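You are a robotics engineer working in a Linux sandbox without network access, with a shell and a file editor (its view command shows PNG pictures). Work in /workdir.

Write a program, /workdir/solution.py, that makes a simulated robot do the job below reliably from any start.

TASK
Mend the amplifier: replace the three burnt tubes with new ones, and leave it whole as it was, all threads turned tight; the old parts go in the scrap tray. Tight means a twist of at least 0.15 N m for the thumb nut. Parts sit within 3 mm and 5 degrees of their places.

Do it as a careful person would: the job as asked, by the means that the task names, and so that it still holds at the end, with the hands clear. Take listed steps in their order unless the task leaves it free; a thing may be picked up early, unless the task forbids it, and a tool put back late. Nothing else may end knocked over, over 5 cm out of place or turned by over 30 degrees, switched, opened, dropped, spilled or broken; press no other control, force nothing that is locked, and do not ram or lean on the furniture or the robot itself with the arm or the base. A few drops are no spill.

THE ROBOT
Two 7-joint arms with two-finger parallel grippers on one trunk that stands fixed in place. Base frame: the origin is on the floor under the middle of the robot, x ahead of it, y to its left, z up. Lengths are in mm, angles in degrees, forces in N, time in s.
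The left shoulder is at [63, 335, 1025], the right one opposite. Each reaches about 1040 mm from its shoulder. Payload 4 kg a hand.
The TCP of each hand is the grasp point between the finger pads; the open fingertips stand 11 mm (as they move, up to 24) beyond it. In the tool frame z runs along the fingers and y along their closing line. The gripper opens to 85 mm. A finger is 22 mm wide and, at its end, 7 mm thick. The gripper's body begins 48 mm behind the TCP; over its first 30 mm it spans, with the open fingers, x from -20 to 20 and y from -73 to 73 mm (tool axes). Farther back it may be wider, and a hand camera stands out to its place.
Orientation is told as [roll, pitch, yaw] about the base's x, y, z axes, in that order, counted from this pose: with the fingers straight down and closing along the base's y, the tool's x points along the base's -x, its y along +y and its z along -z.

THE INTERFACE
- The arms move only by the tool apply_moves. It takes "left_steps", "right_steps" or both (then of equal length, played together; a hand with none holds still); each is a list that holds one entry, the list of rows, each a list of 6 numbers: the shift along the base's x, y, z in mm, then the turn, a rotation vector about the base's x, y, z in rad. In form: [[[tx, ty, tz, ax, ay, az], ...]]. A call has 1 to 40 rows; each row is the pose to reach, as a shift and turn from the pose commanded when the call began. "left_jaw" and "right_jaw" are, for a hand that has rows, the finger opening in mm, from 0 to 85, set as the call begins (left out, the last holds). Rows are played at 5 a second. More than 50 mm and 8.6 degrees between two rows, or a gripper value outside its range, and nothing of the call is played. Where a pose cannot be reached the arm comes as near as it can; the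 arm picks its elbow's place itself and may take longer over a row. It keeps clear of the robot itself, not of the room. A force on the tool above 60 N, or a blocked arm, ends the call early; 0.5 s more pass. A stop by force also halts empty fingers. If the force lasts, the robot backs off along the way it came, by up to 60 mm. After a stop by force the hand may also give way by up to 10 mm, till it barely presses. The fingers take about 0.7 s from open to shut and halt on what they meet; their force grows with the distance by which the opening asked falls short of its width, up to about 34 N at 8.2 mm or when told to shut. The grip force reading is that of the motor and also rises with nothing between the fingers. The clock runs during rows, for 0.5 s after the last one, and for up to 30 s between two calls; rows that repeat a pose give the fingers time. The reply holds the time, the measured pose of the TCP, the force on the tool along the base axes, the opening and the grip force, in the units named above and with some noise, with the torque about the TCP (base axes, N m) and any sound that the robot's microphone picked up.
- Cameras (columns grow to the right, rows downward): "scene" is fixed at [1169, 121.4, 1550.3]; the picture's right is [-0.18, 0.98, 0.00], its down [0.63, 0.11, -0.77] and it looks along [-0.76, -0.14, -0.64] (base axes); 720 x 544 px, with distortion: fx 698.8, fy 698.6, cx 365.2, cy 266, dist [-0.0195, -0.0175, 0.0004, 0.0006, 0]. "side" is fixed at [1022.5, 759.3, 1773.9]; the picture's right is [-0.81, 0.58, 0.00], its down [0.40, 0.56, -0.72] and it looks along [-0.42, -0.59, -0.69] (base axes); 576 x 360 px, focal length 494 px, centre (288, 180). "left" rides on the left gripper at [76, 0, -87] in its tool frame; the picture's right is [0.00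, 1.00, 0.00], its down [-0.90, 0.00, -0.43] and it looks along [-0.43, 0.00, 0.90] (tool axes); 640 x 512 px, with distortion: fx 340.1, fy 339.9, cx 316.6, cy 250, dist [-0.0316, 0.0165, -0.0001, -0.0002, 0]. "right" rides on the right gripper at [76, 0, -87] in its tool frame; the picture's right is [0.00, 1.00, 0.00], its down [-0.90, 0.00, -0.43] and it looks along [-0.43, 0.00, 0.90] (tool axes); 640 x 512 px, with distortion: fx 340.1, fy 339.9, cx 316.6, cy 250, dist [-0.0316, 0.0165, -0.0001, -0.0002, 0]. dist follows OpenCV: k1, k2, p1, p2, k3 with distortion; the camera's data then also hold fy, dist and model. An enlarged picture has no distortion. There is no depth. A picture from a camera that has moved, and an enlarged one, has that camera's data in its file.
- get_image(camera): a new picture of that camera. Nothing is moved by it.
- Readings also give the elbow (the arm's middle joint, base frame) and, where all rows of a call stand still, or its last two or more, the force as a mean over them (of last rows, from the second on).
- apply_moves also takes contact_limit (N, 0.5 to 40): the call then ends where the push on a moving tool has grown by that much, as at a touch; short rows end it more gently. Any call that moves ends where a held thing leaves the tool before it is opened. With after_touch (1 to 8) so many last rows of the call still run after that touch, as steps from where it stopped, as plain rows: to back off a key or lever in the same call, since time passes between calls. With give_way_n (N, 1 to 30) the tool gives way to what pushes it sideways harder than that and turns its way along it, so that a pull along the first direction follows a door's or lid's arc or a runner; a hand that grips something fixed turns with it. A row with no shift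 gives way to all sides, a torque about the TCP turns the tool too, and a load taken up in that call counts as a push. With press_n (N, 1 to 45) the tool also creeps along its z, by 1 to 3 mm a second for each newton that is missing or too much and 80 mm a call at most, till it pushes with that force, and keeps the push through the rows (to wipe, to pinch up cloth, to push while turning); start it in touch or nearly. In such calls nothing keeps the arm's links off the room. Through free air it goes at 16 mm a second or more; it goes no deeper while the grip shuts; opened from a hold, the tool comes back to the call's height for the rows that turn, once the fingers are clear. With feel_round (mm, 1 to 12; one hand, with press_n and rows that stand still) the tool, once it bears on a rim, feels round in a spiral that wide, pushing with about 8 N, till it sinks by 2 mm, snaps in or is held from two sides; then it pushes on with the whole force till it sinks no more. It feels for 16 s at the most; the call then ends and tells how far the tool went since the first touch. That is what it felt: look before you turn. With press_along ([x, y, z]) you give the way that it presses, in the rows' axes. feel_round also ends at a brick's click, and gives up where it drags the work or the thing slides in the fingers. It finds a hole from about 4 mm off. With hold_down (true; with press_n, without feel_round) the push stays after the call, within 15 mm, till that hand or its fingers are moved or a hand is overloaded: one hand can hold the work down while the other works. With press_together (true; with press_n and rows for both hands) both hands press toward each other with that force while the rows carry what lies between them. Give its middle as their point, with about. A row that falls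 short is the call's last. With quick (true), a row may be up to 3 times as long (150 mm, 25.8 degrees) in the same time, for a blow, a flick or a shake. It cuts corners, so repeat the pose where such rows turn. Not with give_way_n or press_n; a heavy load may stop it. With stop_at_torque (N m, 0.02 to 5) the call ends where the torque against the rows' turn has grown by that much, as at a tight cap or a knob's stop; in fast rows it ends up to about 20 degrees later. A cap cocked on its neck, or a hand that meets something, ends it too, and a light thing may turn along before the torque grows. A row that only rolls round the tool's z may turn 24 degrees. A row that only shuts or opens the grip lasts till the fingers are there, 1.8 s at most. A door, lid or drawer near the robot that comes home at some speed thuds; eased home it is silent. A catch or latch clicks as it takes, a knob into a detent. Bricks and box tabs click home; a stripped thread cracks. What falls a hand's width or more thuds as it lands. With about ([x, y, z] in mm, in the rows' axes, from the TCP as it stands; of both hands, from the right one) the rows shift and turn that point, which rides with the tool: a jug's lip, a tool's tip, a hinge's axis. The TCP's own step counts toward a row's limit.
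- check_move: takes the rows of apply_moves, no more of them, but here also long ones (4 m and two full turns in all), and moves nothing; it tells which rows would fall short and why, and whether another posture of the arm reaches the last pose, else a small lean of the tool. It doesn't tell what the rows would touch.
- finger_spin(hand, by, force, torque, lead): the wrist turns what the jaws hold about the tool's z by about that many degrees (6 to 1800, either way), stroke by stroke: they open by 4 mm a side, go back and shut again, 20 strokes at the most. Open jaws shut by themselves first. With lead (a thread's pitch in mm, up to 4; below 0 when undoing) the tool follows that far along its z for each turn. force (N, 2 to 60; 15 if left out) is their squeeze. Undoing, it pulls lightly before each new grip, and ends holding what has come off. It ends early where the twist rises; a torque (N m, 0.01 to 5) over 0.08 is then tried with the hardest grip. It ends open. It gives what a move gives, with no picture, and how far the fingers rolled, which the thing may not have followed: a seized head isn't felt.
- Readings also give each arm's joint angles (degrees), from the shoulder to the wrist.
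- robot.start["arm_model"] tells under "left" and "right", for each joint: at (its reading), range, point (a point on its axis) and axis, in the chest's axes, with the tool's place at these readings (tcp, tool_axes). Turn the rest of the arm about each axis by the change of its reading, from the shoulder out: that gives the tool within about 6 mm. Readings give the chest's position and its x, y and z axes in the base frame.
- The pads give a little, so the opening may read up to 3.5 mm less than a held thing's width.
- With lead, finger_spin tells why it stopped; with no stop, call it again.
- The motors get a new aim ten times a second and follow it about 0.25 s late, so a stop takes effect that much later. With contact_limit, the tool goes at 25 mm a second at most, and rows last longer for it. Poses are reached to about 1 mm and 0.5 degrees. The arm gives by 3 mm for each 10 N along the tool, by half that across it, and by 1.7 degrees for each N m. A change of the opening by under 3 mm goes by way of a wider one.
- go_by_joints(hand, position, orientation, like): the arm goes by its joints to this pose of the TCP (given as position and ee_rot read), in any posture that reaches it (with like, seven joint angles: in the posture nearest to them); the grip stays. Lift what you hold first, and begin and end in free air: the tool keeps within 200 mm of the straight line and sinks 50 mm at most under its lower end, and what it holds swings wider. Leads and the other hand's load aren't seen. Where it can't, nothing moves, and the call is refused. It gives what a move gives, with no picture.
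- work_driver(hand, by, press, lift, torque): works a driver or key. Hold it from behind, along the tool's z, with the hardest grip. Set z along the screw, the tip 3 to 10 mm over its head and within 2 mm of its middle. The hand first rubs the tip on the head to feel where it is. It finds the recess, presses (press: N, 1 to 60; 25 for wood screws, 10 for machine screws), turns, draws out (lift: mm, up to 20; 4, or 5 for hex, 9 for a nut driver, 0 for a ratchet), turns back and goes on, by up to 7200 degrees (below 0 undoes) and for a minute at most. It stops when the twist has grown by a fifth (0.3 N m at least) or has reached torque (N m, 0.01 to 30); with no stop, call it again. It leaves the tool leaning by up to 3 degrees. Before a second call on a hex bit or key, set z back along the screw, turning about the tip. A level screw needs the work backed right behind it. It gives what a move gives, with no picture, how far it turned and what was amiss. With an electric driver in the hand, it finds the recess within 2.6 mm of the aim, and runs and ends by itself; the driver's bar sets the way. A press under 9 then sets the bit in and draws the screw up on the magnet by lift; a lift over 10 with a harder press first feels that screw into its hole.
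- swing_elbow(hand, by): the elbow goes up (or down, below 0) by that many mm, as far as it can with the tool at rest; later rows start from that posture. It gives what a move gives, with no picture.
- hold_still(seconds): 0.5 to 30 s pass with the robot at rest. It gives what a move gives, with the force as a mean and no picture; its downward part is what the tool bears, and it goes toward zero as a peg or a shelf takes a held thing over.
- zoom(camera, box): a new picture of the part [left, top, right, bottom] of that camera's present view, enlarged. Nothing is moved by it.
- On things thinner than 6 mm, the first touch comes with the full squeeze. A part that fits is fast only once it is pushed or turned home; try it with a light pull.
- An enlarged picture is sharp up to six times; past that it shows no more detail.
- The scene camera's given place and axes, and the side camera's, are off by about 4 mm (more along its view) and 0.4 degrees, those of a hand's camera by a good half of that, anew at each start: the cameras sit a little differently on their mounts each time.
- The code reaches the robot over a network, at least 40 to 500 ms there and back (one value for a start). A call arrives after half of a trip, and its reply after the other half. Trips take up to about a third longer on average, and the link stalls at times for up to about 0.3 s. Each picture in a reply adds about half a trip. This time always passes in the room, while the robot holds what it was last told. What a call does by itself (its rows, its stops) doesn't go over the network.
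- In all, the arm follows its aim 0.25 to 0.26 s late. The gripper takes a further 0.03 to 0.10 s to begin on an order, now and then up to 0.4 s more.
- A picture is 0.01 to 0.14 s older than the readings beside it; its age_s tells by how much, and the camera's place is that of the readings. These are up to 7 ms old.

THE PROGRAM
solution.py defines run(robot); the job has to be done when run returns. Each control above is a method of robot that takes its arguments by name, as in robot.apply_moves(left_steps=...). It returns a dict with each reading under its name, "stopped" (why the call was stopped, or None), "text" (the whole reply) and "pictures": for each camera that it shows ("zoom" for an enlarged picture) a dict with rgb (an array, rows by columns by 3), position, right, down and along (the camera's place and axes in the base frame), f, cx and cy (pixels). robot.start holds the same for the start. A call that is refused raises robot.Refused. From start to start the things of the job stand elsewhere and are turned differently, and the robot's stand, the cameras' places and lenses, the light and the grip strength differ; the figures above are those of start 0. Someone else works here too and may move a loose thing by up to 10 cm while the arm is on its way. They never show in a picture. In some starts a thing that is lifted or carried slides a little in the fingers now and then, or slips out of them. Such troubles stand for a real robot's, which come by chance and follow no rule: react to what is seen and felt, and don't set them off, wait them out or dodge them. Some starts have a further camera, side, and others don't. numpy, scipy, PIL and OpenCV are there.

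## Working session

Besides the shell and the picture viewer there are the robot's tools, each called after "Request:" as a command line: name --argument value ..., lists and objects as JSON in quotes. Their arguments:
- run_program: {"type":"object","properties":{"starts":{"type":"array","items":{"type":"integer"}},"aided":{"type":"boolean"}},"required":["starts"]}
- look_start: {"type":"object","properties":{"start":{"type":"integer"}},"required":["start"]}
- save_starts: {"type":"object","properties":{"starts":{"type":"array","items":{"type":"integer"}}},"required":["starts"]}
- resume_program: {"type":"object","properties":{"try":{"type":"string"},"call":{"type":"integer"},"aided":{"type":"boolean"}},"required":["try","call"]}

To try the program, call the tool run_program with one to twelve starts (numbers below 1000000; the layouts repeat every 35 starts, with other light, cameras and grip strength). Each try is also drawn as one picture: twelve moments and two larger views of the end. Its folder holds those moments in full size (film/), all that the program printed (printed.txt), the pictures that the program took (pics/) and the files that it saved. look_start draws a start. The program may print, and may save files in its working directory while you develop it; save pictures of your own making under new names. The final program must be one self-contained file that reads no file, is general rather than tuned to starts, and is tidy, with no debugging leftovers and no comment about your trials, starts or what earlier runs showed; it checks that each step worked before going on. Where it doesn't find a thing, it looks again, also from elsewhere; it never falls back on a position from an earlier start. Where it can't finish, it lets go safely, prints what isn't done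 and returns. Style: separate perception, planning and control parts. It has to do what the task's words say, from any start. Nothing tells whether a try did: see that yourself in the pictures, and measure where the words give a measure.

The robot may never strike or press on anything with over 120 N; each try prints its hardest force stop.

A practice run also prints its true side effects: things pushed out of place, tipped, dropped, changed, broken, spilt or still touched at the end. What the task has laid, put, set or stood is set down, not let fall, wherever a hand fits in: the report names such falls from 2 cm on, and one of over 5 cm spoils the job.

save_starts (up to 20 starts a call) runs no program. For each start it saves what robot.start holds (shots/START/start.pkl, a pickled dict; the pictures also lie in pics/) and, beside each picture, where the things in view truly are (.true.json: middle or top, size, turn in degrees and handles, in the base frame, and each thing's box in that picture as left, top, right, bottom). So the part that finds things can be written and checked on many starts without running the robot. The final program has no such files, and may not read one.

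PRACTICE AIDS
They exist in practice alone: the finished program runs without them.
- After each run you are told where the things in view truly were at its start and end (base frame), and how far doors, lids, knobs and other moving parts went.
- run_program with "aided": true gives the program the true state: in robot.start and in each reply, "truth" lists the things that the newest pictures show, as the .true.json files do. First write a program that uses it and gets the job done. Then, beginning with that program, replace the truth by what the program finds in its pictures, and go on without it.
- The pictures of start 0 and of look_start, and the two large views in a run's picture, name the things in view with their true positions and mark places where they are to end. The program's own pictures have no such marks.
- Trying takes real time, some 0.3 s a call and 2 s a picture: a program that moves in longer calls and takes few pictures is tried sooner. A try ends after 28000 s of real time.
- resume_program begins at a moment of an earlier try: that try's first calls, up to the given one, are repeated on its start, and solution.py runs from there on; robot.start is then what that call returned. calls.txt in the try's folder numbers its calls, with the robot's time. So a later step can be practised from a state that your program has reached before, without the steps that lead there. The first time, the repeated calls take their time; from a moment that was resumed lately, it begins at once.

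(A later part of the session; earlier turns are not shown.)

```bash
cd /workdir; cat > summ.py <<'E'
import json,glob,pickle,sys
for s in range(40):
    th={}
    for f in glob.glob(f'shots/{s}/pics/*.true.json'):
        for t in json.load(open(f))['things']:
            if 'centre' in t: th[(t['name'],tuple(t['centre']))]=t
    st=pickle.load(open(f'shots/{s}/start.pkl','rb'))
    print('==',s,list(st['pictures']),st['left_position'],st['right_position'],st['chest position'])
    for k,t in sorted(th.items()):
        print('   ',t['name'],t['centre'],t['size'],t['yaw'],t['tilt'],t['foot_top_z'])
E
python3 summ.py | head -230; python3 -c "
import pickle
s=pickle.load(open('shots/0/start.pkl','rb'))
for k,v in s.items():
    if k!='pictures': print(k,':',v)
for k,v in s['pictures'].items(): print(k,{a:b for a,b in v.items() if a!='rgb'})
"
```

```text
== 0 ['scene', 'right', 'left', 'side'] [350.1, 137.4, 1206.0] [412.4, -203.5, 1144.6] [0.1, -0.1, 1024.7]
    burnt tube [594.0, 72.0, 892.0] [32.0, 32.0, 78.0] -85.0 0 [853.0, 931.0]
    burnt tube [598.0, 26.0, 890.0] [30.0, 30.0, 74.0] -85.0 0 [853.0, 927.0]
    burnt tube [605.0, -50.0, 879.0] [21.0, 21.0, 53.0] -85.0 0 [852.0, 905.0]
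    headphone amplifier [625.0, -8.0, 880.0] [270.0, 154.0, 160.0] -85.0 0 [800.0, 960.0]
    scrap tray [625.0, -281.0, 815.0] [170.0, 150.0, 30.0] -82.0 0 [800.0, 830.0]
    thumb nut [601.0, -10.0, 951.0] [24.0, 23.0, 14.0] -85.0 0 [944.0, 958.0]
    tube [565.0, 304.0, 837.0] [30.0, 30.0, 74.0] -54.0 0 [800.0, 875.0]
    tube [604.0, 236.0, 839.0] [32.0, 32.0, 78.0] -160.0 0 [800.0, 879.0]
    tube [608.0, -91.0, 879.0] [21.0, 21.0, 53.0] -85.0 0 [852.0, 905.0]
    tube [614.0, 301.0, 811.0] [21.0, 21.0, 53.0] -102.0 90 [797.0, 824.0]
    tube guard [601.0, -10.0, 938.0] [256.0, 52.0, 11.0] -85.0 0 [933.0, 944.0]
== 1 ['scene', 'right', 'left', 'side'] [442.0, 126.9, 1117.8] [427.4, -169.9, 1130.0] [0.1, -0.0, 1024.6]
    burnt tube [564.0, -54.0, 879.0] [21.0, 21.0, 53.0] -90.0 0 [852.0, 905.0]
    burnt tube [565.0, 22.0, 890.0] [30.0, 30.0, 74.0] -90.0 0 [853.0, 927.0]
    burnt tube [565.0, 68.0, 892.0] [32.0, 32.0, 78.0] -90.0 0 [853.0, 931.0]
    headphone amplifier [588.0, -15.0, 880.0] [270.0, 154.0, 160.0] -90.0 0 [800.0, 960.0]
    rechargeable battery [746.0, 118.0, 811.0] [50.0, 14.0, 14.0] -89.0 15 [802.0, 820.0]
    rechargeable battery [746.0, 184.0, 811.0] [50.0, 14.0, 14.0] -90.0 15 [802.0, 820.0]
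    scrap tray [581.0, -261.0, 815.0] [170.0, 150.0, 30.0] -97.0 0 [800.0, 830.0]
    thumb nut [564.0, -14.0, 951.0] [24.0, 23.0, 14.0] -90.0 0 [944.0, 958.0]
    tube [509.0, 277.0, 826.0] [21.0, 21.0, 53.0] -104.0 0 [800.0, 853.0]
    tube [564.0, -96.0, 879.0] [21.0, 21.0, 53.0] -90.0 0 [852.0, 905.0]
    tube [634.0, 171.0, 851.0] [30.0, 30.0, 74.0] -58.0 0 [814.0, 888.0]
    tube [681.0, 365.0, 839.0] [32.0, 32.0, 78.0] 74.0 0 [800.0, 879.0]
    tube guard [564.0, -14.0, 938.0] [256.0, 52.0, 11.0] -90.0 0 [933.0, 944.0]
    tube holder [592.0, 241.0, 813.0] [170.0, 75.0, 26.0] -83.0 0 [800.0, 826.0]
== 2 ['scene', 'right', 'left', 'side'] [331.6, 550.8, 1162.0] [408.4, -211.1, 1172.5] [0.1, 0.0, 1024.9]
    burnt tube [625.0, -62.0, 879.0] [21.0, 21.0, 53.0] -96.0 0 [852.0, 905.0]
    burnt tube [634.0, 13.0, 890.0] [30.0, 30.0, 74.0] -96.0 0 [853.0, 927.0]
    burnt tube [639.0, 59.0, 892.0] [32.0, 32.0, 78.0] -96.0 0 [853.0, 931.0]
    headphone amplifier [654.0, -25.0, 880.0] [270.0, 154.0, 160.0] -96.0 0 [800.0, 960.0]
    thumb nut [630.0, -23.0, 951.0] [24.0, 23.0, 14.0] -96.0 0 [944.0, 958.0]
    tube [621.0, -104.0, 879.0] [21.0, 21.0, 53.0] -96.0 0 [852.0, 905.0]
    tube [627.0, 199.0, 826.0] [21.0, 21.0, 53.0] 155.0 0 [800.0, 853.0]
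    tube [643.0, 326.0, 839.0] [32.0, 32.0, 78.0] -60.0 0 [800.0, 879.0]
    tube [792.0, 302.0, 837.0] [30.0, 30.0, 74.0] -72.0 0 [800.0, 875.0]
    tube guard [630.0, -23.0, 938.0] [256.0, 52.0, 11.0] -96.0 0 [933.0, 944.0]
== 3 ['scene', 'right', 'left', 'side'] [372.7, 50.5, 1206.7] [332.5, -317.5, 1187.5] [-0.0, -0.0, 1024.7]
    burnt tube [555.0, -190.0, 879.0] [21.0, 21.0, 53.0] -91.0 0 [852.0, 905.0]
    burnt tube [557.0, -114.0, 890.0] [30.0, 30.0, 74.0] -91.0 0 [853.0, 927.0]
    burnt tube [558.0, -68.0, 892.0] [32.0, 32.0, 78.0] -91.0 0 [853.0, 931.0]
    headphone amplifier [580.0, -150.0, 880.0] [270.0, 154.0, 160.0] -91.0 0 [800.0, 960.0]
    thumb nut [556.0, -150.0, 951.0] [24.0, 23.0, 14.0] -91.0 0 [944.0, 958.0]
    tube [512.0, 139.0, 839.0] [32.0, 32.0, 78.0] -40.0 0 [800.0, 879.0]
    tube [554.0, -232.0, 879.0] [21.0, 21.0, 53.0] -91.0 0 [852.0, 905.0]
    tube [563.0, 248.0, 826.0] [21.0, 21.0, 53.0] -36.0 0 [800.0, 853.0]
    tube [681.0, 248.0, 837.0] [30.0, 30.0, 74.0] -120.0 0 [800.0, 875.0]
    tube guard [556.0, -150.0, 938.0] [256.0, 52.0, 11.0] -91.0 0 [933.0, 944.0]
== 4 ['scene', 'right', 'left', 'side'] [443.8, 120.3, 1128.5] [378.6, -261.0, 1188.4] [0.1, 0.0, 1024.8]
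    burnt tube [556.0, -7.0, 892.0] [32.0, 32.0, 78.0] -85.0 0 [853.0, 931.0]
    burnt tube [560.0, -53.0, 890.0] [30.0, 30.0, 74.0] -85.0 0 [853.0, 927.0]
    burnt tube [567.0, -128.0, 879.0] [21.0, 21.0, 53.0] -85.0 0 [852.0, 905.0]
    headphone amplifier [588.0, -86.0, 880.0] [270.0, 154.0, 160.0] -85.0 0 [800.0, 960.0]
    rechargeable battery [752.0, 41.0, 811.0] [50.0, 14.0, 14.0] -110.0 15 [802.0, 820.0]
    scrap tray [568.0, -362.0, 815.0] [170.0, 150.0, 30.0] -81.0 0 [800.0, 830.0]
    thumb nut [564.0, -88.0, 951.0] [24.0, 23.0, 14.0] -85.0 0 [944.0, 958.0]
    tube [511.0, 177.0, 837.0] [30.0, 30.0, 74.0] 150.0 0 [800.0, 875.0]
    tube [571.0, -170.0, 879.0] [21.0, 21.0, 53.0] -85.0 0 [852.0, 905.0]
    tube [578.0, 308.0, 839.0] [32.0, 32.0, 78.0] 52.0 0 [800.0, 879.0]
    tube [741.0, 108.0, 826.0] [21.0, 21.0, 53.0] 178.0 0 [800.0, 853.0]
    tube guard [564.0, -88.0, 938.0] [256.0, 52.0, 11.0] -85.0 0 [933.0, 944.0]
    tube holder [615.0, 183.0, 813.0] [170.0, 75.0, 26.0] -91.0 0 [800.0, 826.0]
== 5 ['scene', 'right', 'left', 'side'] [453.3, 77.1, 1092.2] [373.1, -269.5, 1182.4] [0.1, 0.1, 1024.7]
    burnt tube [612.0, -9.0, 892.0] [32.0, 32.0, 78.0] -85.0 0 [853.0, 931.0]
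    burnt tube [616.0, -55.0, 890.0] [30.0, 30.0, 74.0] -85.0 0 [853.0, 927.0]
    burnt tube [623.0, -130.0, 879.0] [21.0, 21.0, 53.0] -85.0 0 [852.0, 905.0]
    headphone amplifier [643.0, -88.0, 880.0] [270.0, 154.0, 160.0] -85.0 0 [800.0, 960.0]
    thumb nut [620.0, -90.0, 951.0] [24.0, 23.0, 14.0] -85.0 0 [944.0, 958.0]
    tube [623.0, 123.0, 853.0] [32.0, 32.0, 78.0] 118.0 0 [814.0, 892.0]
    tube [627.0, -172.0, 879.0] [21.0, 21.0, 53.0] -85.0 0 [852.0, 905.0]
    tube [714.0, 297.0, 837.0] [30.0, 30.0, 74.0] -65.0 0 [800.0, 875.0]
    tube [784.0, -72.0, 826.0] [21.0, 21.0, 53.0] -123.0 0 [800.0, 853.0]
    tube guard [620.0, -90.0, 938.0] [256.0, 52.0, 11.0] -85.0 0 [933.0, 944.0]
    tube holder [634.0, 162.0, 813.0] [170.0, 75.0, 26.0] -78.0 0 [800.0, 826.0]
== 6 ['scene', 'right', 'left', 'side'] [457.9, 41.7, 1150.5] [393.5, -237.7, 1159.5] [0.0, -0.0, 1024.8]
    burnt tube [534.0, -32.0, 892.0] [32.0, 32.0, 78.0] -78.0 0 [853.0, 931.0]
    burnt tube [543.0, -77.0, 890.0] [30.0, 30.0, 74.0] -78.0 0 [853.0, 927.0]
    burnt tube [559.0, -151.0, 879.0] [21.0, 21.0, 53.0] -78.0 0 [852.0, 905.0]
    headphone amplifier [574.0, -107.0, 880.0] [270.0, 154.0, 160.0] -78.0 0 [800.0, 960.0]
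    rechargeable battery [745.0, 84.0, 811.0] [50.0, 14.0, 14.0] -90.0 15 [802.0, 820.0]
    rechargeable battery [746.0, 18.0, 811.0] [50.0, 14.0, 14.0] -89.0 15 [802.0, 820.0]
    scrap tray [589.0, -365.0, 815.0] [170.0, 150.0, 30.0] -97.0 0 [800.0, 830.0]
    thumb nut [550.0, -112.0, 951.0] [24.0, 23.0, 14.0] -78.0 0 [944.0, 958.0]
    tube [524.0, 167.0, 810.0] [21.0, 21.0, 53.0] -94.0 90 [797.0, 823.0]
    tube [536.0, 139.0, 839.0] [32.0, 32.0, 78.0] -117.0 0 [800.0, 879.0]
    tube [567.0, -192.0, 879.0] [21.0, 21.0, 53.0] -78.0 0 [852.0, 905.0]
    tube [676.0, 238.0, 837.0] [30.0, 30.0, 74.0] 62.0 0 [800.0, 875.0]
    tube guard [550.0, -112.0, 938.0] [256.0, 52.0, 11.0] -78.0 0 [933.0, 944.0]
    tube holder [605.0, 165.0, 813.0] [170.0, 75.0, 26.0] -90.0 0 [800.0, 826.0]
== 7 ['scene', 'right', 'left', 'side'] [443.2, 123.0, 1092.3] [320.1, -197.8, 1191.7] [-0.1, -0.0, 1024.9]
    burnt tube [586.0, -24.0, 892.0] [32.0, 32.0, 78.0] -83.0 0 [853.0, 931.0]
    burnt tube [592.0, -70.0, 890.0] [30.0, 30.0, 74.0] -83.0 0 [853.0, 927.0]
    burnt tube [602.0, -145.0, 879.0] [21.0, 21.0, 53.0] -83.0 0 [852.0, 905.0]
    headphone amplifier [620.0, -103.0, 880.0] [270.0, 154.0, 160.0] -83.0 0 [800.0, 960.0]
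    thumb nut [597.0, -106.0, 951.0] [24.0, 23.0, 14.0] -83.0 0 [944.0, 958.0]
    tube [589.0, 67.0, 826.0] [21.0, 21.0, 53.0] 21.0 0 [800.0, 853.0]
    tube [607.0, -187.0, 879.0] [21.0, 21.0, 53.0] -83.0 0 [852.0, 905.0]
    tube [701.0, 288.0, 839.0] [32.0, 32.0, 78.0] -135.0 0 [800.0, 879.0]
    tube [747.0, 38.0, 837.0] [30.0, 30.0, 74.0] -97.0 0 [800.0, 875.0]
    tube guard [597.0, -106.0, 938.0] [256.0, 52.0, 11.0] -83.0 0 [933.0, 944.0]
    tube holder [657.0, 157.0, 813.0] [170.0, 75.0, 26.0] -90.0 0 [800.0, 826.0]
== 8 ['scene', 'right', 'left', 'side'] [367.9, 77.5, 1183.9] [414.4, -351.2, 1152.4] [0.1, -0.0, 1024.7]
    burnt tube [599.0, -61.0, 892.0] [32.0, 32.0, 78.0] -87.0 0 [853.0, 931.0]
    burnt tube [601.0, -107.0, 890.0] [30.0, 30.0, 74.0] -87.0 0 [853.0, 927.0]
    burnt tube [606.0, -182.0, 879.0] [21.0, 21.0, 53.0] -87.0 0 [852.0, 905.0]
    headphone amplifier [627.0, -141.0, 880.0] [270.0, 154.0, 160.0] -87.0 0 [800.0, 960.0]
    scrap tray [660.0, -392.0, 815.0] [170.0, 150.0, 30.0] -91.0 0 [800.0, 830.0]
    thumb nut [604.0, -142.0, 951.0] [24.0, 23.0, 14.0] -87.0 0 [944.0, 958.0]
    tube [575.0, 52.0, 837.0] [30.0, 30.0, 74.0] -64.0 0 [800.0, 875.0]
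    tube [608.0, -224.0, 879.0] [21.0, 21.0, 53.0] -87.0 0 [852.0, 905.0]
    tube [737.0, 228.0, 826.0] [21.0, 21.0, 53.0] 0.0 0 [800.0, 853.0]
    tube [748.0, -32.0, 839.0] [32.0, 32.0, 78.0] 160.0 0 [800.0, 879.0]
    tube guard [604.0, -142.0, 938.0] [256.0, 52.0, 11.0] -87.0 0 [933.0, 944.0]
== 9 ['scene', 'right', 'left', 'side'] [444.4, 118.4, 1117.5] [385.8, -250.9, 1112.1] [-0.1, 0.0, 1024.8]
    burnt tube [620.0, -123.0, 879.0] [21.0, 21.0, 53.0] -95.0 0 [852.0, 905.0]
    burnt tube [627.0, -48.0, 890.0] [30.0, 30.0, 74.0] -95.0 0 [853.0, 927.0]
    burnt tube [631.0, -2.0, 892.0] [32.0, 32.0, 78.0] -95.0 0 [853.0, 931.0]
    headphone amplifier [648.0, -86.0, 880.0] [270.0, 154.0, 160.0] -95.0 0 [800.0, 960.0]
    scrap tray [614.0, -354.0, 815.0] [170.0, 150.0, 30.0] -78.0 0 [800.0, 830.0]
    thumb nut [624.0, -83.0, 951.0] [24.0, 23.0, 14.0] -95.0 0 [944.0, 958.0]
    tube [552.0, 116.0, 839.0] [32.0, 32.0, 78.0] 54.0 0 [800.0, 879.0]
    tube [587.0, 113.0, 811.0] [21.0, 21.0, 53.0] -25.0 90 [796.0, 825.0]
    tube [617.0, -165.0, 879.0] [21.0, 21.0, 53.0] -95.0 0 [852.0, 905.0]
    tube [686.0, 126.0, 851.0] [30.0, 30.0, 74.0] 73.0 0 [814.0, 888.0]
    tube guard [624.0, -83.0, 938.0] [256.0, 52.0, 11.0] -95.0 0 [933.0, 944.0]
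    tube holder [649.0, 162.0, 813.0] [170.0, 75.0, 26.0] -76.0 0 [800.0, 826.0]
== 10 ['scene', 'right', 'left', 'side'] [366.9, 82.7, 1136.2] [384.5, -252.4, 1118.1] [-0.3, -0.2, 1024.8]
    burnt tube [645.0, -35.0, 892.0] [32.0, 32.0, 78.0] -79.0 0 [853.0, 931.0]
    burnt tube [654.0, -80.0, 890.0] [30.0, 30.0, 74.0] -79.0 0 [853.0, 927.0]
    burnt tube [668.0, -155.0, 879.0] [21.0, 21.0, 53.0] -79.0 0 [852.0, 905.0]
    headphone amplifier [684.0, -111.0, 880.0] [270.0, 154.0, 160.0] -79.0 0 [800.0, 960.0]
    thumb nut [660.0, -115.0, 951.0] [24.0, 23.0, 14.0] -79.0 0 [944.0, 958.0]
    tube [589.0, 78.0, 837.0] [30.0, 30.0, 74.0] -58.0 0 [800.0, 875.0]
    tube [653.0, 281.0, 839.0] [32.0, 32.0, 78.0] -65.0 0 [800.0, 879.0]
    tube [676.0, -196.0, 879.0] [21.0, 21.0, 53.0] -79.0 0 [852.0, 905.0]
    tube [708.0, 110.0, 826.0] [21.0, 21.0, 53.0] 18.0 0 [800.0, 853.0]
    tube guard [660.0, -115.0, 938.0] [256.0, 52.0, 11.0] -79.0 0 [933.0, 944.0]
== 11 ['scene', 'right', 'left', 'side'] [334.8, 546.7, 1135.6] [420.1, -187.2, 1138.9] [0.2, 0.2, 1024.9]
    burnt tube [609.0, 52.0, 892.0] [32.0, 32.0, 78.0] -89.0 0 [853.0, 931.0]
    burnt tube [610.0, -70.0, 879.0] [21.0, 21.0, 53.0] -89.0 0 [852.0, 905.0]
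    burnt tube [610.0, 6.0, 890.0] [30.0, 30.0, 74.0] -89.0 0 [853.0, 927.0]
    headphone amplifier [634.0, -30.0, 880.0] [270.0, 154.0, 160.0] -89.0 0 [800.0, 960.0]
    scrap tray [654.0, -321.0, 815.0] [170.0, 150.0, 30.0] -95.0 0 [800.0, 830.0]
    thumb nut [610.0, -30.0, 951.0] [24.0, 23.0, 14.0] -89.0 0 [944.0, 958.0]
    tube [592.0, 207.0, 837.0] [30.0, 30.0, 74.0] -78.0 0 [800.0, 875.0]
    tube [594.0, 168.0, 822.0] [32.0, 32.0, 78.0] -133.0 106 [796.0, 849.0]
    tube [611.0, -112.0, 879.0] [21.0, 21.0, 53.0] -89.0 0 [852.0, 905.0]
    tube [722.0, 240.0, 826.0] [21.0, 21.0, 53.0] 41.0 0 [800.0, 853.0]
    tube guard [610.0, -30.0, 938.0] [256.0, 52.0, 11.0] -89.0 0 [933.0, 944.0]
== 12 ['scene', 'right', 'left', 'side'] [338.1, 543.0, 1162.0] [421.6, -183.6, 1155.1] [-0.0, -0.2, 1024.8]
    burnt tube [612.0, 51.0, 892.0] [32.0, 32.0, 78.0] -83.0 0 [853.0, 931.0]
    burnt tube [618.0, 5.0, 890.0] [30.0, 30.0, 74.0] -83.0 0 [853.0, 927.0]
    burnt tube [627.0, -70.0, 879.0] [21.0, 21.0, 53.0] -83.0 0 [852.0, 905.0]
    headphone amplifier [646.0, -27.0, 880.0] [270.0, 154.0, 160.0] -83.0 0 [800.0, 960.0]
    thumb nut [622.0, -30.0, 951.0] [24.0, 23.0, 14.0] -83.0 0 [944.0, 958.0]
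    tube [610.0, 162.0, 826.0] [21.0, 21.0, 53.0] -63.0 0 [800.0, 853.0]
    tube [633.0, -112.0, 879.0] [21.0, 21.0, 53.0] -83.0 0 [852.0, 905.0]
    tube [769.0, 20.0, 837.0] [30.0, 30.0, 74.0] 5.0 0 [800.0, 875.0]
    tube [783.0, 227.0, 839.0] [32.0, 32.0, 78.0] -22.0 0 [800.0, 879.0]
    tube guard [622.0, -30.0, 938.0] [256.0, 52.0, 11.0] -83.0 0 [933.0, 944.0]
== 13 ['scene', 'right', 'left', 'side'] [425.0, 175.7, 1134.3] [412.0, -203.8, 1115.9] [-0.1, -0.2, 1024.9]
    burnt tube [588.0, 29.0, 892.0] [32.0, 32.0, 78.0] -86.0 0 [853.0, 931.0]
    burnt tube [591.0, -17.0, 890.0] [30.0, 30.0, 74.0] -86.0 0 [853.0, 927.0]
    burnt tube [597.0, -93.0, 879.0] [21.0, 21.0, 53.0] -86.0 0 [852.0, 905.0]
    headphone amplifier [618.0, -51.0, 880.0] [270.0, 154.0, 160.0] -86.0 0 [800.0, 960.0]
    scrap tray [656.0, -319.0, 815.0] [170.0, 150.0, 30.0] -87.0 0 [800.0, 830.0]
    thumb nut [594.0, -53.0, 951.0] [24.0, 23.0, 14.0] -86.0 0 [944.0, 958.0]
    tube [600.0, -135.0, 879.0] [21.0, 21.0, 53.0] -86.0 0 [852.0, 905.0]
    tube [672.0, 345.0, 810.0] [21.0, 21.0, 53.0] -31.0 90 [797.0, 823.0]
    tube [733.0, 183.0, 839.0] [32.0, 32.0, 78.0] 11.0 0 [800.0, 879.0]
    tube [759.0, 80.0, 837.0] [30.0, 30.0, 74.0] -173.0 0 [800.0, 875.0]
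    tube guard [594.0, -53.0, 938.0] [256.0, 52.0, 11.0] -86.0 0 [933.0, 944.0]
    tube holder [613.0, 238.0, 813.0] [170.0, 75.0, 26.0] -120.0 0 [800.0, 826.0]
== 14 ['scene', 'right', 'left', 'side'] [360.8, 106.5, 1192.3] [453.8, -362.2, 1133.0] [-0.1, -0.1, 1024.8]
    burnt tube [609.0, -77.0, 890.0] [30.0, 30.0, 74.0] -89.0 0 [853.0, 927.0]
    burnt tube [609.0, -31.0, 892.0] [32.0, 32.0, 78.0] -89.0 0 [853.0, 931.0]
    burnt tube [611.0, -153.0, 879.0] [21.0, 21.0, 53.0] -89.0 0 [852.0, 905.0]
    headphone amplifier [634.0, -113.0, 880.0] [270.0, 154.0, 160.0] -89.0 0 [800.0, 960.0]
    scrap tray [627.0, -370.0, 815.0] [170.0, 150.0, 30.0] -86.0 0 [800.0, 830.0]
    thumb nut [610.0, -113.0, 951.0] [24.0, 23.0, 14.0] -89.0 0 [944.0, 958.0]
    tube [612.0, -195.0, 879.0] [21.0, 21.0, 53.0] -89.0 0 [852.0, 905.0]
    tube [722.0, 304.0, 839.0] [32.0, 32.0, 78.0] 90.0 0 [800.0, 879.0]
    tube [758.0, 119.0, 826.0] [21.0, 21.0, 53.0] 92.0 0 [800.0, 853.0]
    tube [783.0, 19.0, 837.0] [30.0, 30.0, 74.0] 93.0 0 [800.0, 875.0]
    tube guard [610.0, -113.0, 938.0] [256.0, 52.0, 11.0] -89.0 0 [933.0, 944.0]
== 15 ['scene', 'right', 'left', 'side'] [454.6, 70.7, 1113.0] [378.2, -261.5, 1175.8] [-0.1, -0.1, 1024.8]
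    burnt tube [594.0, -51.0, 892.0] [32.0, 32.0, 78.0] -87.0 0 [853.0, 931.0]
    burnt tube [597.0, -97.0, 890.0] [30.0, 30.0, 74.0] -87.0 0 [853.0, 927.0]
    burnt tube [601.0, -173.0, 879.0] [21.0, 21.0, 53.0] -87.0 0 [852.0, 905.0]
    headphone amplifier [623.0, -131.0, 880.0] [270.0, 154.0, 160.0] -87.0 0 [800.0, 960.0]
    thumb nut [599.0, -133.0, 951.0] [24.0, 23.0, 14.0] -87.0 0 [944.0, 958.0]
    tube [560.0, 144.0, 815.0] [32.0, 32.0, 78.0] 87.0 92 [795.0, 835.0]
    tube [603.0, -215.0, 879.0] [21.0, 21.0, 53.0] -87.0 0 [852.0, 905.0]
    tube [630.0, 225.0, 826.0] [21.0, 21.0, 53.0] 165.0 0 [800.0, 853.0]
    tube [698.0, 254.0, 837.0] [30.0, 30.0, 74.0] 44.0 0 [800.0, 875.0]
    tube guard [599.0, -133.0, 938.0] [256.0, 52.0, 11.0] -87.0 0 [933.0, 944.0]
    tube holder [662.0, 109.0, 813.0] [170.0, 75.0, 26.0] -93.0 0 [800.0, 826.0]
== 16 ['scene', 'right', 'left', 'side'] [370.2, 67.5, 1181.9] [465.0, -396.0, 1117.7] [-0.0, 0.1, 1024.9]
    burnt tube [583.0, -74.0, 892.0] [32.0, 32.0, 78.0] -72.0 0 [853.0, 931.0]
    burnt tube [596.0, -118.0, 890.0] [30.0, 30.0, 74.0] -72.0 0 [853.0, 927.0]
    burnt tube [620.0, -190.0, 879.0] [21.0, 21.0, 53.0] -72.0 0 [852.0, 905.0]
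    headphone amplifier [630.0, -145.0, 880.0] [270.0, 154.0, 160.0] -72.0 0 [800.0, 960.0]
    scrap tray [620.0, -430.0, 815.0] [170.0, 150.0, 30.0] -101.0 0 [800.0, 830.0]
    thumb nut [607.0, -152.0, 951.0] [24.0, 23.0, 14.0] -72.0 0 [944.0, 958.0]
    tube [573.0, 124.0, 839.0] [32.0, 32.0, 78.0] -94.0 0 [800.0, 879.0]
    tube [586.0, 34.0, 826.0] [21.0, 21.0, 53.0] -52.0 0 [800.0, 853.0]
    tube [632.0, -230.0, 879.0] [21.0, 21.0, 53.0] -72.0 0 [852.0, 905.0]
    tube [742.0, 184.0, 837.0] [30.0, 30.0, 74.0] -61.0 0 [800.0, 875.0]
    tube guard [607.0, -152.0, 938.0] [256.0, 52.0, 11.0] -72.0 0 [933.0, 944.0]
== 17 ['scene', 'right', 'left', 'side'] [542.8, 21.1, 1124.2] [366.0, -278.4, 1138.6] [0.1, -0.1, 1024.8]
    burnt tube [542.0, -186.0, 879.0] [21.0, 21.0, 53.0] -93.0 0 [852.0, 905.0]
    burnt tube [546.0, -110.0, 890.0] [30.0, 30.0, 74.0] -93.0 0 [853.0, 927.0]
    burnt tube [548.0, -64.0, 892.0] [32.0, 32.0, 78.0] -93.0 0 [853.0, 931.0]
    headphone amplifier [568.0, -147.0, 880.0] [270.0, 154.0, 160.0] -93.0 0 [800.0, 960.0]
    rechargeable battery [745.0, 34.0, 811.0] [50.0, 14.0, 14.0] -90.0 15 [802.0, 820.0]
    rechargeable battery [746.0, -32.0, 811.0] [50.0, 14.0, 14.0] -89.0 15 [802.0, 820.0]
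    rechargeable battery [778.0, 35.0, 811.0] [50.0, 14.0, 14.0] -93.0 15 [802.0, 820.0]
    rechargeable battery [781.0, -33.0, 811.0] [50.0, 14.0, 14.0] -91.0 15 [802.0, 820.0]
    thumb nut [544.0, -146.0, 951.0] [24.0, 23.0, 14.0] -93.0 0 [944.0, 958.0]
    tube [508.0, 83.0, 826.0] [21.0, 21.0, 53.0] -97.0 0 [800.0, 853.0]
    tube [540.0, -228.0, 879.0] [21.0, 21.0, 53.0] -93.0 0 [852.0, 905.0]
    tube [628.0, 46.0, 851.0] [30.0, 30.0, 74.0] -99.0 0 [814.0, 888.0]
    tube [715.0, 120.0, 839.0] [32.0, 32.0, 78.0] -15.0 0 [800.0, 879.0]
    tube guard [544.0, -146.0, 938.0] [256.0, 52.0, 11.0] -93.0 0 [933.0, 944.0]
    tube holder [616.0, 122.0, 813.0] [170.0, 75.0, 26.0] -76.0 0 [800.0, 826.0]
== 18 ['scene', 'right', 'left', 'side'] [446.4, 109.6, 1125.4] [363.5, -281.4, 1170.1] [0.1, 0.1, 1024.9]
    burnt tube [593.0, -21.0, 892.0] [32.0, 32.0, 78.0] -79.0 0 [853.0, 931.0]
    burnt tube [602.0, -67.0, 890.0] [30.0, 30.0, 74.0] -79.0 0 [853.0, 927.0]
    burnt tube [616.0, -141.0, 879.0] [21.0, 21.0, 53.0] -79.0 0 [852.0, 905.0]
stopped : None
text : time_s: 0.0
left_position: [350.1, 137.4, 1206.0]
left_ee_rot: [0.0, 0.0, 0.0]
left_ft_force: [-0.3, -0.3, 0.6]
left_ft_torque: [0.01, 0.0, 0.0]
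left_opening: 85.0
left_grip_force: 0.0
left_joint angles: [33.1, 5.8, -0.3, 71.0, 0.0, 103.3, 146.6]
left_elbow: [95.8, 310.8, 1442.9]
right_position: [412.4, -203.5, 1144.6]
right_ee_rot: [0.1, -0.1, 0.0]
right_ft_force: [-0.6, 0.1, 0.2]
right_ft_torque: [0.01, 0.0, 0.02]
right_opening: 85.2
right_grip_force: 0.0
right_joint angles: [-19.9, 13.5, -51.9, 78.2, 10.6, 93.2, 149.4]
right_elbow: [145.4, -370.2, 1436.9]
chest position: [0.1, -0.1, 1024.7]
chest axes: [[1.0, 0.0, 0.0], [0.0, 1.0, 0.0], [0.0, 0.0, 1.0]]
time_s : 0.0
left_position : [350.1, 137.4, 1206.0]
left_ee_rot : [0.0, 0.0, 0.0]
left_ft_force : [-0.3, -0.3, 0.6]
left_ft_torque : [0.01, 0.0, 0.0]
left_opening : 85.0
left_grip_force : 0.0
left_joint angles : [33.1, 5.8, -0.3, 71.0, 0.0, 103.3, 146.6]
left_elbow : [95.8, 310.8, 1442.9]
right_position : [412.4, -203.5, 1144.6]
right_ee_rot : [0.1, -0.1, 0.0]
right_ft_force : [-0.6, 0.1, 0.2]
right_ft_torque : [0.01, 0.0, 0.02]
right_opening : 85.2
right_grip_force : 0.0
right_joint angles : [-19.9, 13.5, -51.9, 78.2, 10.6, 93.2, 149.4]
right_elbow : [145.4, -370.2, 1436.9]
chest position : [0.1, -0.1, 1024.7]
chest axes : [[1.0, 0.0, 0.0], [0.0, 1.0, 0.0], [0.0, 0.0, 1.0]]
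arm_model : {'left': {'at': [33.12, 5.79, -0.28, 70.96, 0.03, 103.25, 146.61], 'range': [[-175.0, 175.0], [-126.0, 126.0], [-175.0, 175.0], [2.0, 145.0], [-175.0, 175.0], [-117.0, 117.0], [-175.0, 175.0]], 'point': [[60.0, 330.0, -128.4], [62.9, 334.5, 0.0], [84.2, 328.2, 209.3], [98.5, 311.3, 418.6], [264.4, 194.3, 466.4], [350.4, 137.4, 490.7], [350.2, 137.3, 323.2]], 'axis': [[0.0, 0.0, -1.0], [0.5464, 0.8375, 0.0], [0.0845, -0.0551, 0.9949], [0.5504, 0.8349, -0.0005], [0.8127, -0.5357, 0.2292], [0.5504, 0.8349, -0.0001], [-0.0001, 0.0, -1.0]], 'slides': [False, False, False, False, False, False, False], 'tcp': [350.2, 137.3, 181.2], 'tool_axes': [[-1.0, 0.0, 0.0001], [0.0, 1.0, 0.0], [-0.0001, 0.0, -1.0]]}, 'right': {'at': [-19.93, 13.51, -51.89, 78.21, 10.59, 93.22, 149.43], 'range': [[-175.0, 175.0], [-126.0, 126.0], [-175.0, 175.0], [2.0, 145.0], [-175.0, 175.0], [-117.0, 117.0], [-175.0, 175.0]], 'point': [[60.0, -330.0, -128.4], [58.2, -335.1, 0.0], [102.2, -357.8, 204.6], [145.1, -369.2, 410.3], [321.1, -258.0, 423.4], [412.1, -204.1, 429.5], [412.1, -203.8, 262.1]], 'axis': [[0.0, 0.0, 1.0], [0.3409, 0.9401, 0.0], [-0.2196, 0.0796, -0.9723], [-0.5089, 0.841, 0.1838], [-0.8596, -0.5077, -0.0575], [-0.5085, 0.8611, 0.0003], [-0.001, -0.0009, 1.0]], 'slides': [False, False, False, False, False, False, False], 'tcp': [412.3, -203.7, 120.0], 'tool_axes': [[-1.0, 0.0002, -0.001], [0.0001, 1.0, 0.0009], [0.001, 0.0009, -1.0]]}}
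scene {'position': array([1169. ,  121.4, 1550.3]), 'right': array([-0.1768,  0.9842,  0.    ]), 'down': array([ 0.6303,  0.1132, -0.7681]), 'along': array([-0.756 , -0.1358, -0.6404]), 'f': 698.8, 'cx': 365.2, 'cy': 266.0, 'fy': 698.6, 'dist': array([-0.0195, -0.0175,  0.0004,  0.0006,  0.    ]), 'model': 'radial', 'age_s': 0.022}
right {'position': array([ 336.4, -204.1, 1232.3]), 'right': array([5.e-04, 1.e+00, 5.e-04]), 'down': array([ 9.022e-01, -7.000e-04,  4.312e-01]), 'along': array([ 4.312e-01,  3.000e-04, -9.022e-01]), 'f': 340.1, 'cx': 316.6, 'cy': 250.0, 'fy': 339.9, 'dist': array([-0.0316,  0.0165, -0.0001, -0.0002,  0.    ]), 'model': 'radial', 'age_s': 0.046}
left {'position': array([ 274.8,  137.6, 1292.7]), 'right': array([ 2.e-04,  1.e+00, -6.e-04]), 'down': array([9.028e-01, 1.000e-04, 4.300e-01]), 'along': array([ 4.300e-01, -6.000e-04, -9.028e-01]), 'f': 340.1, 'cx': 316.6, 'cy': 250.0, 'fy': 339.9, 'dist': array([-0.0316,  0.0165, -0.0001, -0.0002,  0.    ]), 'model': 'radial', 'age_s': 0.033}
side {'position': array([1022.5,  759.3, 1773.9]), 'right': array([-0.8114,  0.5846,  0.    ]), 'down': array([ 0.4045,  0.5615, -0.7218]), 'along': array([-0.422 , -0.5857, -0.6921]), 'f': 494.5, 'cx': 288.0, 'cy': 180.0, 'age_s': 0.043}Traceback (most recent call last):
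  File "/workdir/summ.py", line 8, in <module>
    print('==',s,list(st['pictures']),st['left_position'],st['right_position'],st['chest position'])
    ~~~~~^^^^^^^^^^^^^^^^^^^^^^^^^^^^^^^^^^^^^^^^^^^^^^^^^^^^^^^^^^^^^^^^^^^^^^^^^^^^^^^^^^^^^^^^^^^
BrokenPipeError: [Errno 32] Broken pipe
```

```bash
cd /workdir; cat > summ.py <<'E'
import json,glob,pickle,sys
def things(s):
    th={}
    for f in glob.glob(f'shots/{s}/pics/*.true.json'):
        for t in json.load(open(f))['things']:
            if 'centre' in t: th[(t['name'],tuple(t['centre']))]=t
    return list(th.values())
if __name__=='__main__':
  for s in range(40):
    th=things(s)
    o=f'{s}: '
    for t in sorted(th,key=lambda t:(t['name'],t['size'][0])):
        c=[int(v) for v in t['centre']]
        if t['name']=='headphone amplifier': o+=f"A({c[0]},{c[1]},{t['yaw']:.0f}) "
        if t['name']=='scrap tray': o+=f"S({c[0]},{c[1]}) "
        if t['name']=='tube holder': o+=f"H({c[0]},{c[1]},{t['yaw']:.0f}) "
        if t['name']=='tube' and c[2]<870: o+=f"t{t['size'][0]:.0f}({c[0]},{c[1]},{c[2]}{' L'+str(t['tilt']) if t['tilt'] else ''}) "
    print(o)
E
python3 summ.py
cat > mont.py <<'E'
import sys,cv2,numpy as np
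def mont(files,out,cols=3,w=640,crop=None):
    ims=[]
    for f in files:
        im=cv2.imread(f) if isinstance(f,str) else f
        if crop: im=im[crop[1]:crop[3],crop[0]:crop[2]]
        h=int(round(im.shape[0]*w/im.shape[1])); im=cv2.resize(im,(w,h),interpolation=cv2.INTER_AREA if w<im.shape[1] else cv2.INTER_CUBIC)
        if isinstance(f,str): cv2.putText(im,f[-34:],(2,12),0,0.4,(0,255,0),1)
        ims.append(im)
    H=max(i.shape[0] for i in ims)
    ims=[np.pad(i,((0,H-i.shape[0]),(0,0),(0,0))) for i in ims]
    while len(ims)%cols: ims.append(np.zeros_like(ims[0]))
    cv2.imwrite(out,np.vstack([np.hstack(ims[i:i+cols]) for i in range(0,len(ims),cols)]))
if __name__=='__main__':
    mont(sys.argv[4:],sys.argv[1],int(sys.argv[2]),int(sys.argv[3]))
E
python3 mont.py m.png 3 600 shots/{1,2,5,7,11,14,15,17,23}/pics/000_scene.png
```

```text
0: A(625,-8,-85) S(625,-281) t21(614,301,811 L90) t30(565,304,837) t32(604,236,839) 
1: A(588,-15,-90) S(581,-261) t21(509,277,826) t30(634,171,851) t32(681,365,839) H(592,241,-83) 
2: A(654,-25,-96) t21(627,199,826) t30(792,302,837) t32(643,326,839) 
3: A(580,-150,-91) t21(563,248,826) t30(681,248,837) t32(512,139,839) 
4: A(588,-86,-85) S(568,-362) t21(741,108,826) t30(511,177,837) t32(578,308,839) H(615,183,-91) 
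5: A(643,-88,-85) t21(784,-72,826) t30(714,297,837) t32(623,123,853) H(634,162,-78) 
6: A(574,-107,-78) S(589,-365) t21(524,167,810 L90) t30(676,238,837) t32(536,139,839) H(605,165,-90) 
7: A(620,-103,-83) t21(589,67,826) t30(747,38,837) t32(701,288,839) H(657,157,-90) 
8: A(627,-141,-87) S(660,-392) t21(737,228,826) t30(575,52,837) t32(748,-32,839) 
9: A(648,-86,-95) S(614,-354) t21(587,113,811 L90) t30(686,126,851) t32(552,116,839) H(649,162,-76) 
10: A(684,-111,-79) t21(708,110,826) t30(589,78,837) t32(653,281,839) 
11: A(634,-30,-89) S(654,-321) t21(722,240,826) t30(592,207,837) t32(594,168,822 L106) 
12: A(646,-27,-83) t21(610,162,826) t30(769,20,837) t32(783,227,839) 
13: A(618,-51,-86) S(656,-319) t21(672,345,810 L90) t30(759,80,837) t32(733,183,839) H(613,238,-120) 
14: A(634,-113,-89) S(627,-370) t21(758,119,826) t30(783,19,837) t32(722,304,839) 
15: A(623,-131,-87) t21(630,225,826) t30(698,254,837) t32(560,144,815 L92) H(662,109,-93) 
16: A(630,-145,-72) S(620,-430) t21(586,34,826) t30(742,184,837) t32(573,124,839) 
17: A(568,-147,-93) t21(508,83,826) t30(628,46,851) t32(715,120,839) H(616,122,-76) 
18: A(632,-97,-79) S(591,-385) t21(726,112,826) t30(648,314,837) t32(583,159,839) H(655,165,-90) 
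19: A(675,-55,-97) t21(794,206,826) t30(659,153,851) t32(648,346,839) 
20: A(604,-157,-87) t21(546,31,826) t30(536,252,837) t32(683,37,839) H(570,146,-93) 
21: A(557,-51,-88) t21(528,183,840) t30(690,321,837) t32(636,334,839) H(534,248,-80) 
22: A(552,-13,-83) S(586,-260) t21(528,283,826) t30(684,117,837) t32(614,414,839) 
23: A(624,11,-103) t21(557,205,826) t30(747,208,837) t32(588,383,839) 
24: A(630,-153,-97) S(625,-441) t21(756,92,826) t30(734,236,837) t32(764,142,839) H(594,144,-116) 
25: A(558,-17,-87) S(558,-291) t21(694,291,826) t30(580,155,837) t32(523,282,839) H(641,296,-75) 
26: A(628,-40,-78) t21(623,355,826) t30(725,193,837) t32(570,193,839) H(630,211,-85) 
27: A(576,-96,-100) S(551,-358) t21(674,292,826) t30(706,140,837) t32(757,67,839) 
28: A(568,-111,-98) t21(715,178,826) t30(455,87,814 L96) t32(740,-77,839) H(548,167,-62) 
29: A(565,-1,-94) t21(544,172,826) t30(699,17,837) t32(678,188,839) 
30: A(576,-89,-100) S(571,-387) t21(563,68,810 L90) t30(534,277,837) t32(752,111,839) 
31: A(581,64,-102) S(608,-193) t21(531,307,826) t30(609,435,837) t32(702,324,816 L92) H(605,315,-90) 
32: A(569,1,-80) S(545,-259) t21(623,377,826) t30(715,248,837) t32(668,206,839) H(549,296,-95) 
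33: A(676,-48,-69) S(671,-335) t21(630,236,826) t30(799,195,837) t32(686,282,853) 
34: A(644,-10,-99) S(614,-272) t21(679,392,826) t30(730,268,814 L93) t32(698,197,816 L92) H(628,267,-107) 
35: A(625,-8,-85) S(625,-281) t21(614,301,811 L90) t30(566,303,837) t32(604,236,839) 
36: A(588,-15,-90) t21(509,277,826) t30(634,171,851) t32(681,365,839) 
37: A(654,-26,-96) t21(627,199,826) t30(792,302,837) t32(643,326,839) H(698,236,-92) 
38: A(580,-150,-91) t21(563,248,826) t30(681,248,837) t32(512,139,839) H(609,104,-88) 
39: A(587,-86,-85) S(568,-362) t21(741,107,826) t30(511,177,837) t32(578,308,839) 
```

View /workdir/m.png

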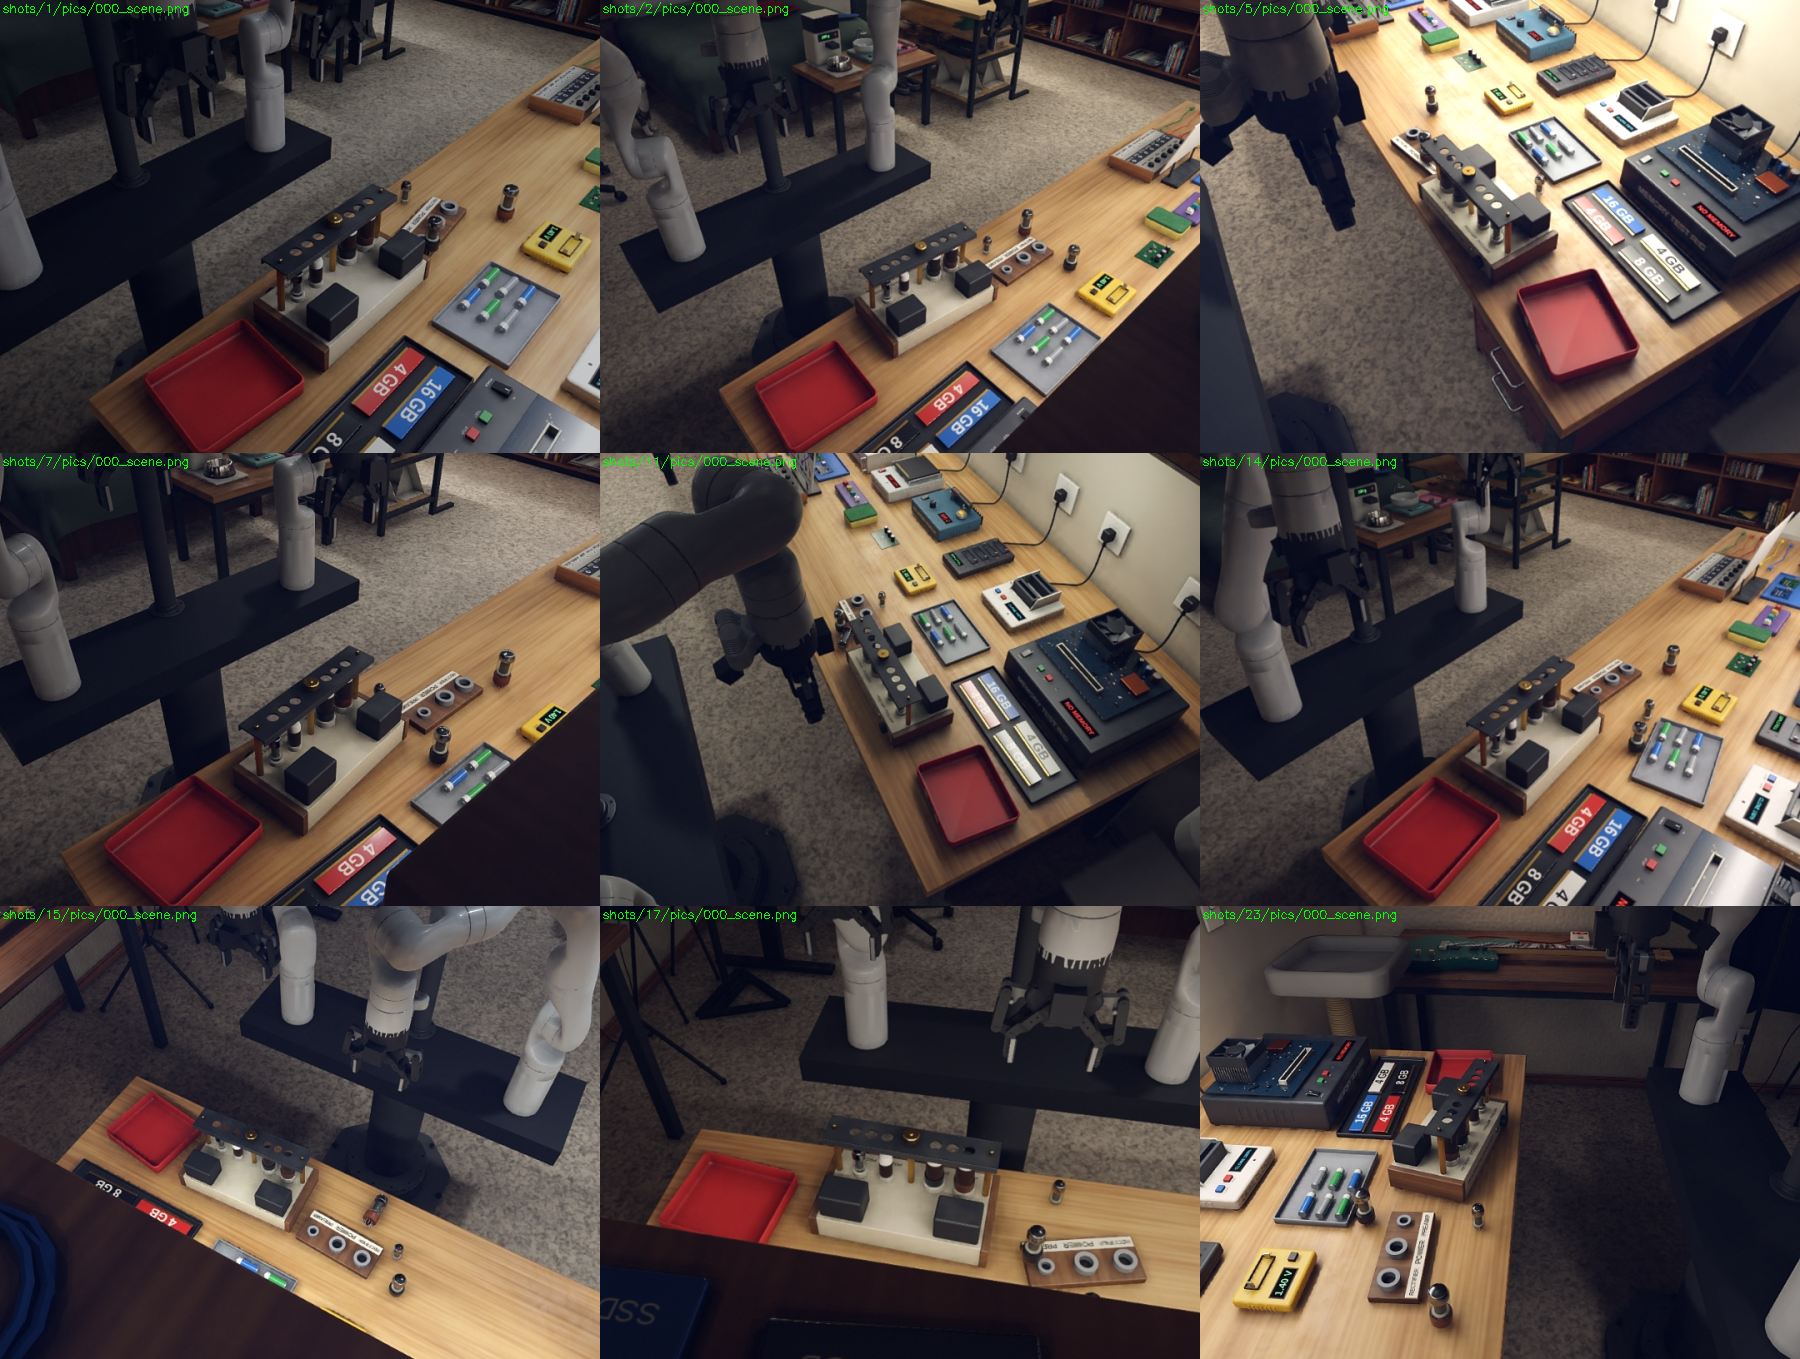

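```bash
cd /workdir; mkdir -p dev; cat > dev/base.py <<'E'
import numpy as np, cv2, time, pickle
from scipy.spatial.transform import Rotation as Rot
R0=np.diag([-1.,1.,-1.])
def rot_of(rpy): return Rot.from_euler('xyz',rpy,degrees=True).as_matrix()@R0
def rpy_of(R): return Rot.from_matrix(R@R0).as_euler('xyz',degrees=True)
def Rz(a): return Rot.from_euler('z',a,degrees=True).as_matrix()
def Ry(a): return Rot.from_euler('y',a,degrees=True).as_matrix()
def Rx(a): return Rot.from_euler('x',a,degrees=True).as_matrix()
class Arm:
    def __init__(s,robot,hand,state):
        s.r=robot;s.h=hand;s.st=state
    @property
    def last(s): return s.st['last']
    @property
    def p(s): return np.array(s.last[s.h+'_position'],float)
    @property
    def R(s): return rot_of(s.last[s.h+'_ee_rot'])
    def call(s,name,**k):
        r=getattr(s.r,name)(**k); 
        if s.h+'_position' in r: s.st['last']=r
        return r
    def rows(s,rows,jaw=None,**k):
        k[s.h+'_steps']=[[list(map(float,r)) for r in rows]]
        if jaw is not None: k[s.h+'_jaw']=float(jaw)
        return s.call('apply_moves',**k)
    def go(s,p=None,R=None,jaw=None,step=40,astep=8,hold=1,**k):
        p=s.p if p is None else np.array(p,float); R=s.R if R is None else R
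        d=p-s.p; w=Rot.from_matrix(R@s.R.T).as_rotvec()
        n=max(1,int(np.ceil(max(np.linalg.norm(d)/step,np.degrees(np.linalg.norm(w))/astep))))
        n=min(n,40-hold)
        rows=[np.r_[d,w]*(i+1)/n for i in range(n)]+[np.r_[d,w]]*hold
        r=s.rows(rows,jaw,**k)
        if r['stopped']: print('STOP',r['stopped'])
        return r
    def show(s,tag=''):
        l=s.last;h=s.h
        print(tag,'t',l['time_s'],l[h+'_position'],l[h+'_ee_rot'],'F',l[h+'_ft_force'],'T',l[h+'_ft_torque'],'op',l[h+'_opening'],l[h+'_grip_force'],l['stopped'])
CAM=np.array([76.,0,-87])
def view_pose(target,dist,az,el):
    """camera looks at target from dist; az = heading of the view, el = degrees below horizontal"""
    R=Rz(az)@Ry(-(64.5-el))@R0
    along=R@np.array([-0.43,0,0.9028])
    return np.array(target)-along*dist-R@CAM,R
def truth(r,name): return [t for t in r['truth'] if t['name']==name]
E
cat > dev/e1.py <<'E'
def run(robot):
    st={'last':robot.start}
    L=Arm(robot,'left',st);R=Arm(robot,'right',st)
    print(robot.start['truth'])
    amp=truth(robot.start,'headphone amplifier')[0]
    c=np.array(amp['centre'])
    t0=time.time()
    r=L.go([350,400,1150],R0)
    print(time.time()-t0,r.keys(),list(r['pictures']));print(r['text'])
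    for az,el,d in [(0,90,260),(0,55,260),(0,25,280)]:
        p,Rm=view_pose(c+[-20,0,10],d,az,el); print(p)
        R.go(p+[0,0,0],Rm); R.show()
        r=robot.get_image(camera='right')
        for box in ([160,150,320,278],[320,150,480,278]):
            z=robot.zoom(camera='right',box=box)
    print(z['text'],{k:(v if k!='rgb' else v.shape) for k,v in z['pictures']['zoom'].items()})
    R.go([380,-300,1150],R0)
    for t in truth(robot.start,'tube'):
        if t['centre'][2]<870:
            for el in (70,30):
                p,Rm=view_pose(t['centre'],230,-10,el)
                L.go(p,Rm);L.show()
                z=robot.zoom(camera='left',box=[216,170,416,330])
E
cat dev/base.py dev/e1.py > solution.py
```

```text
(no output)
```

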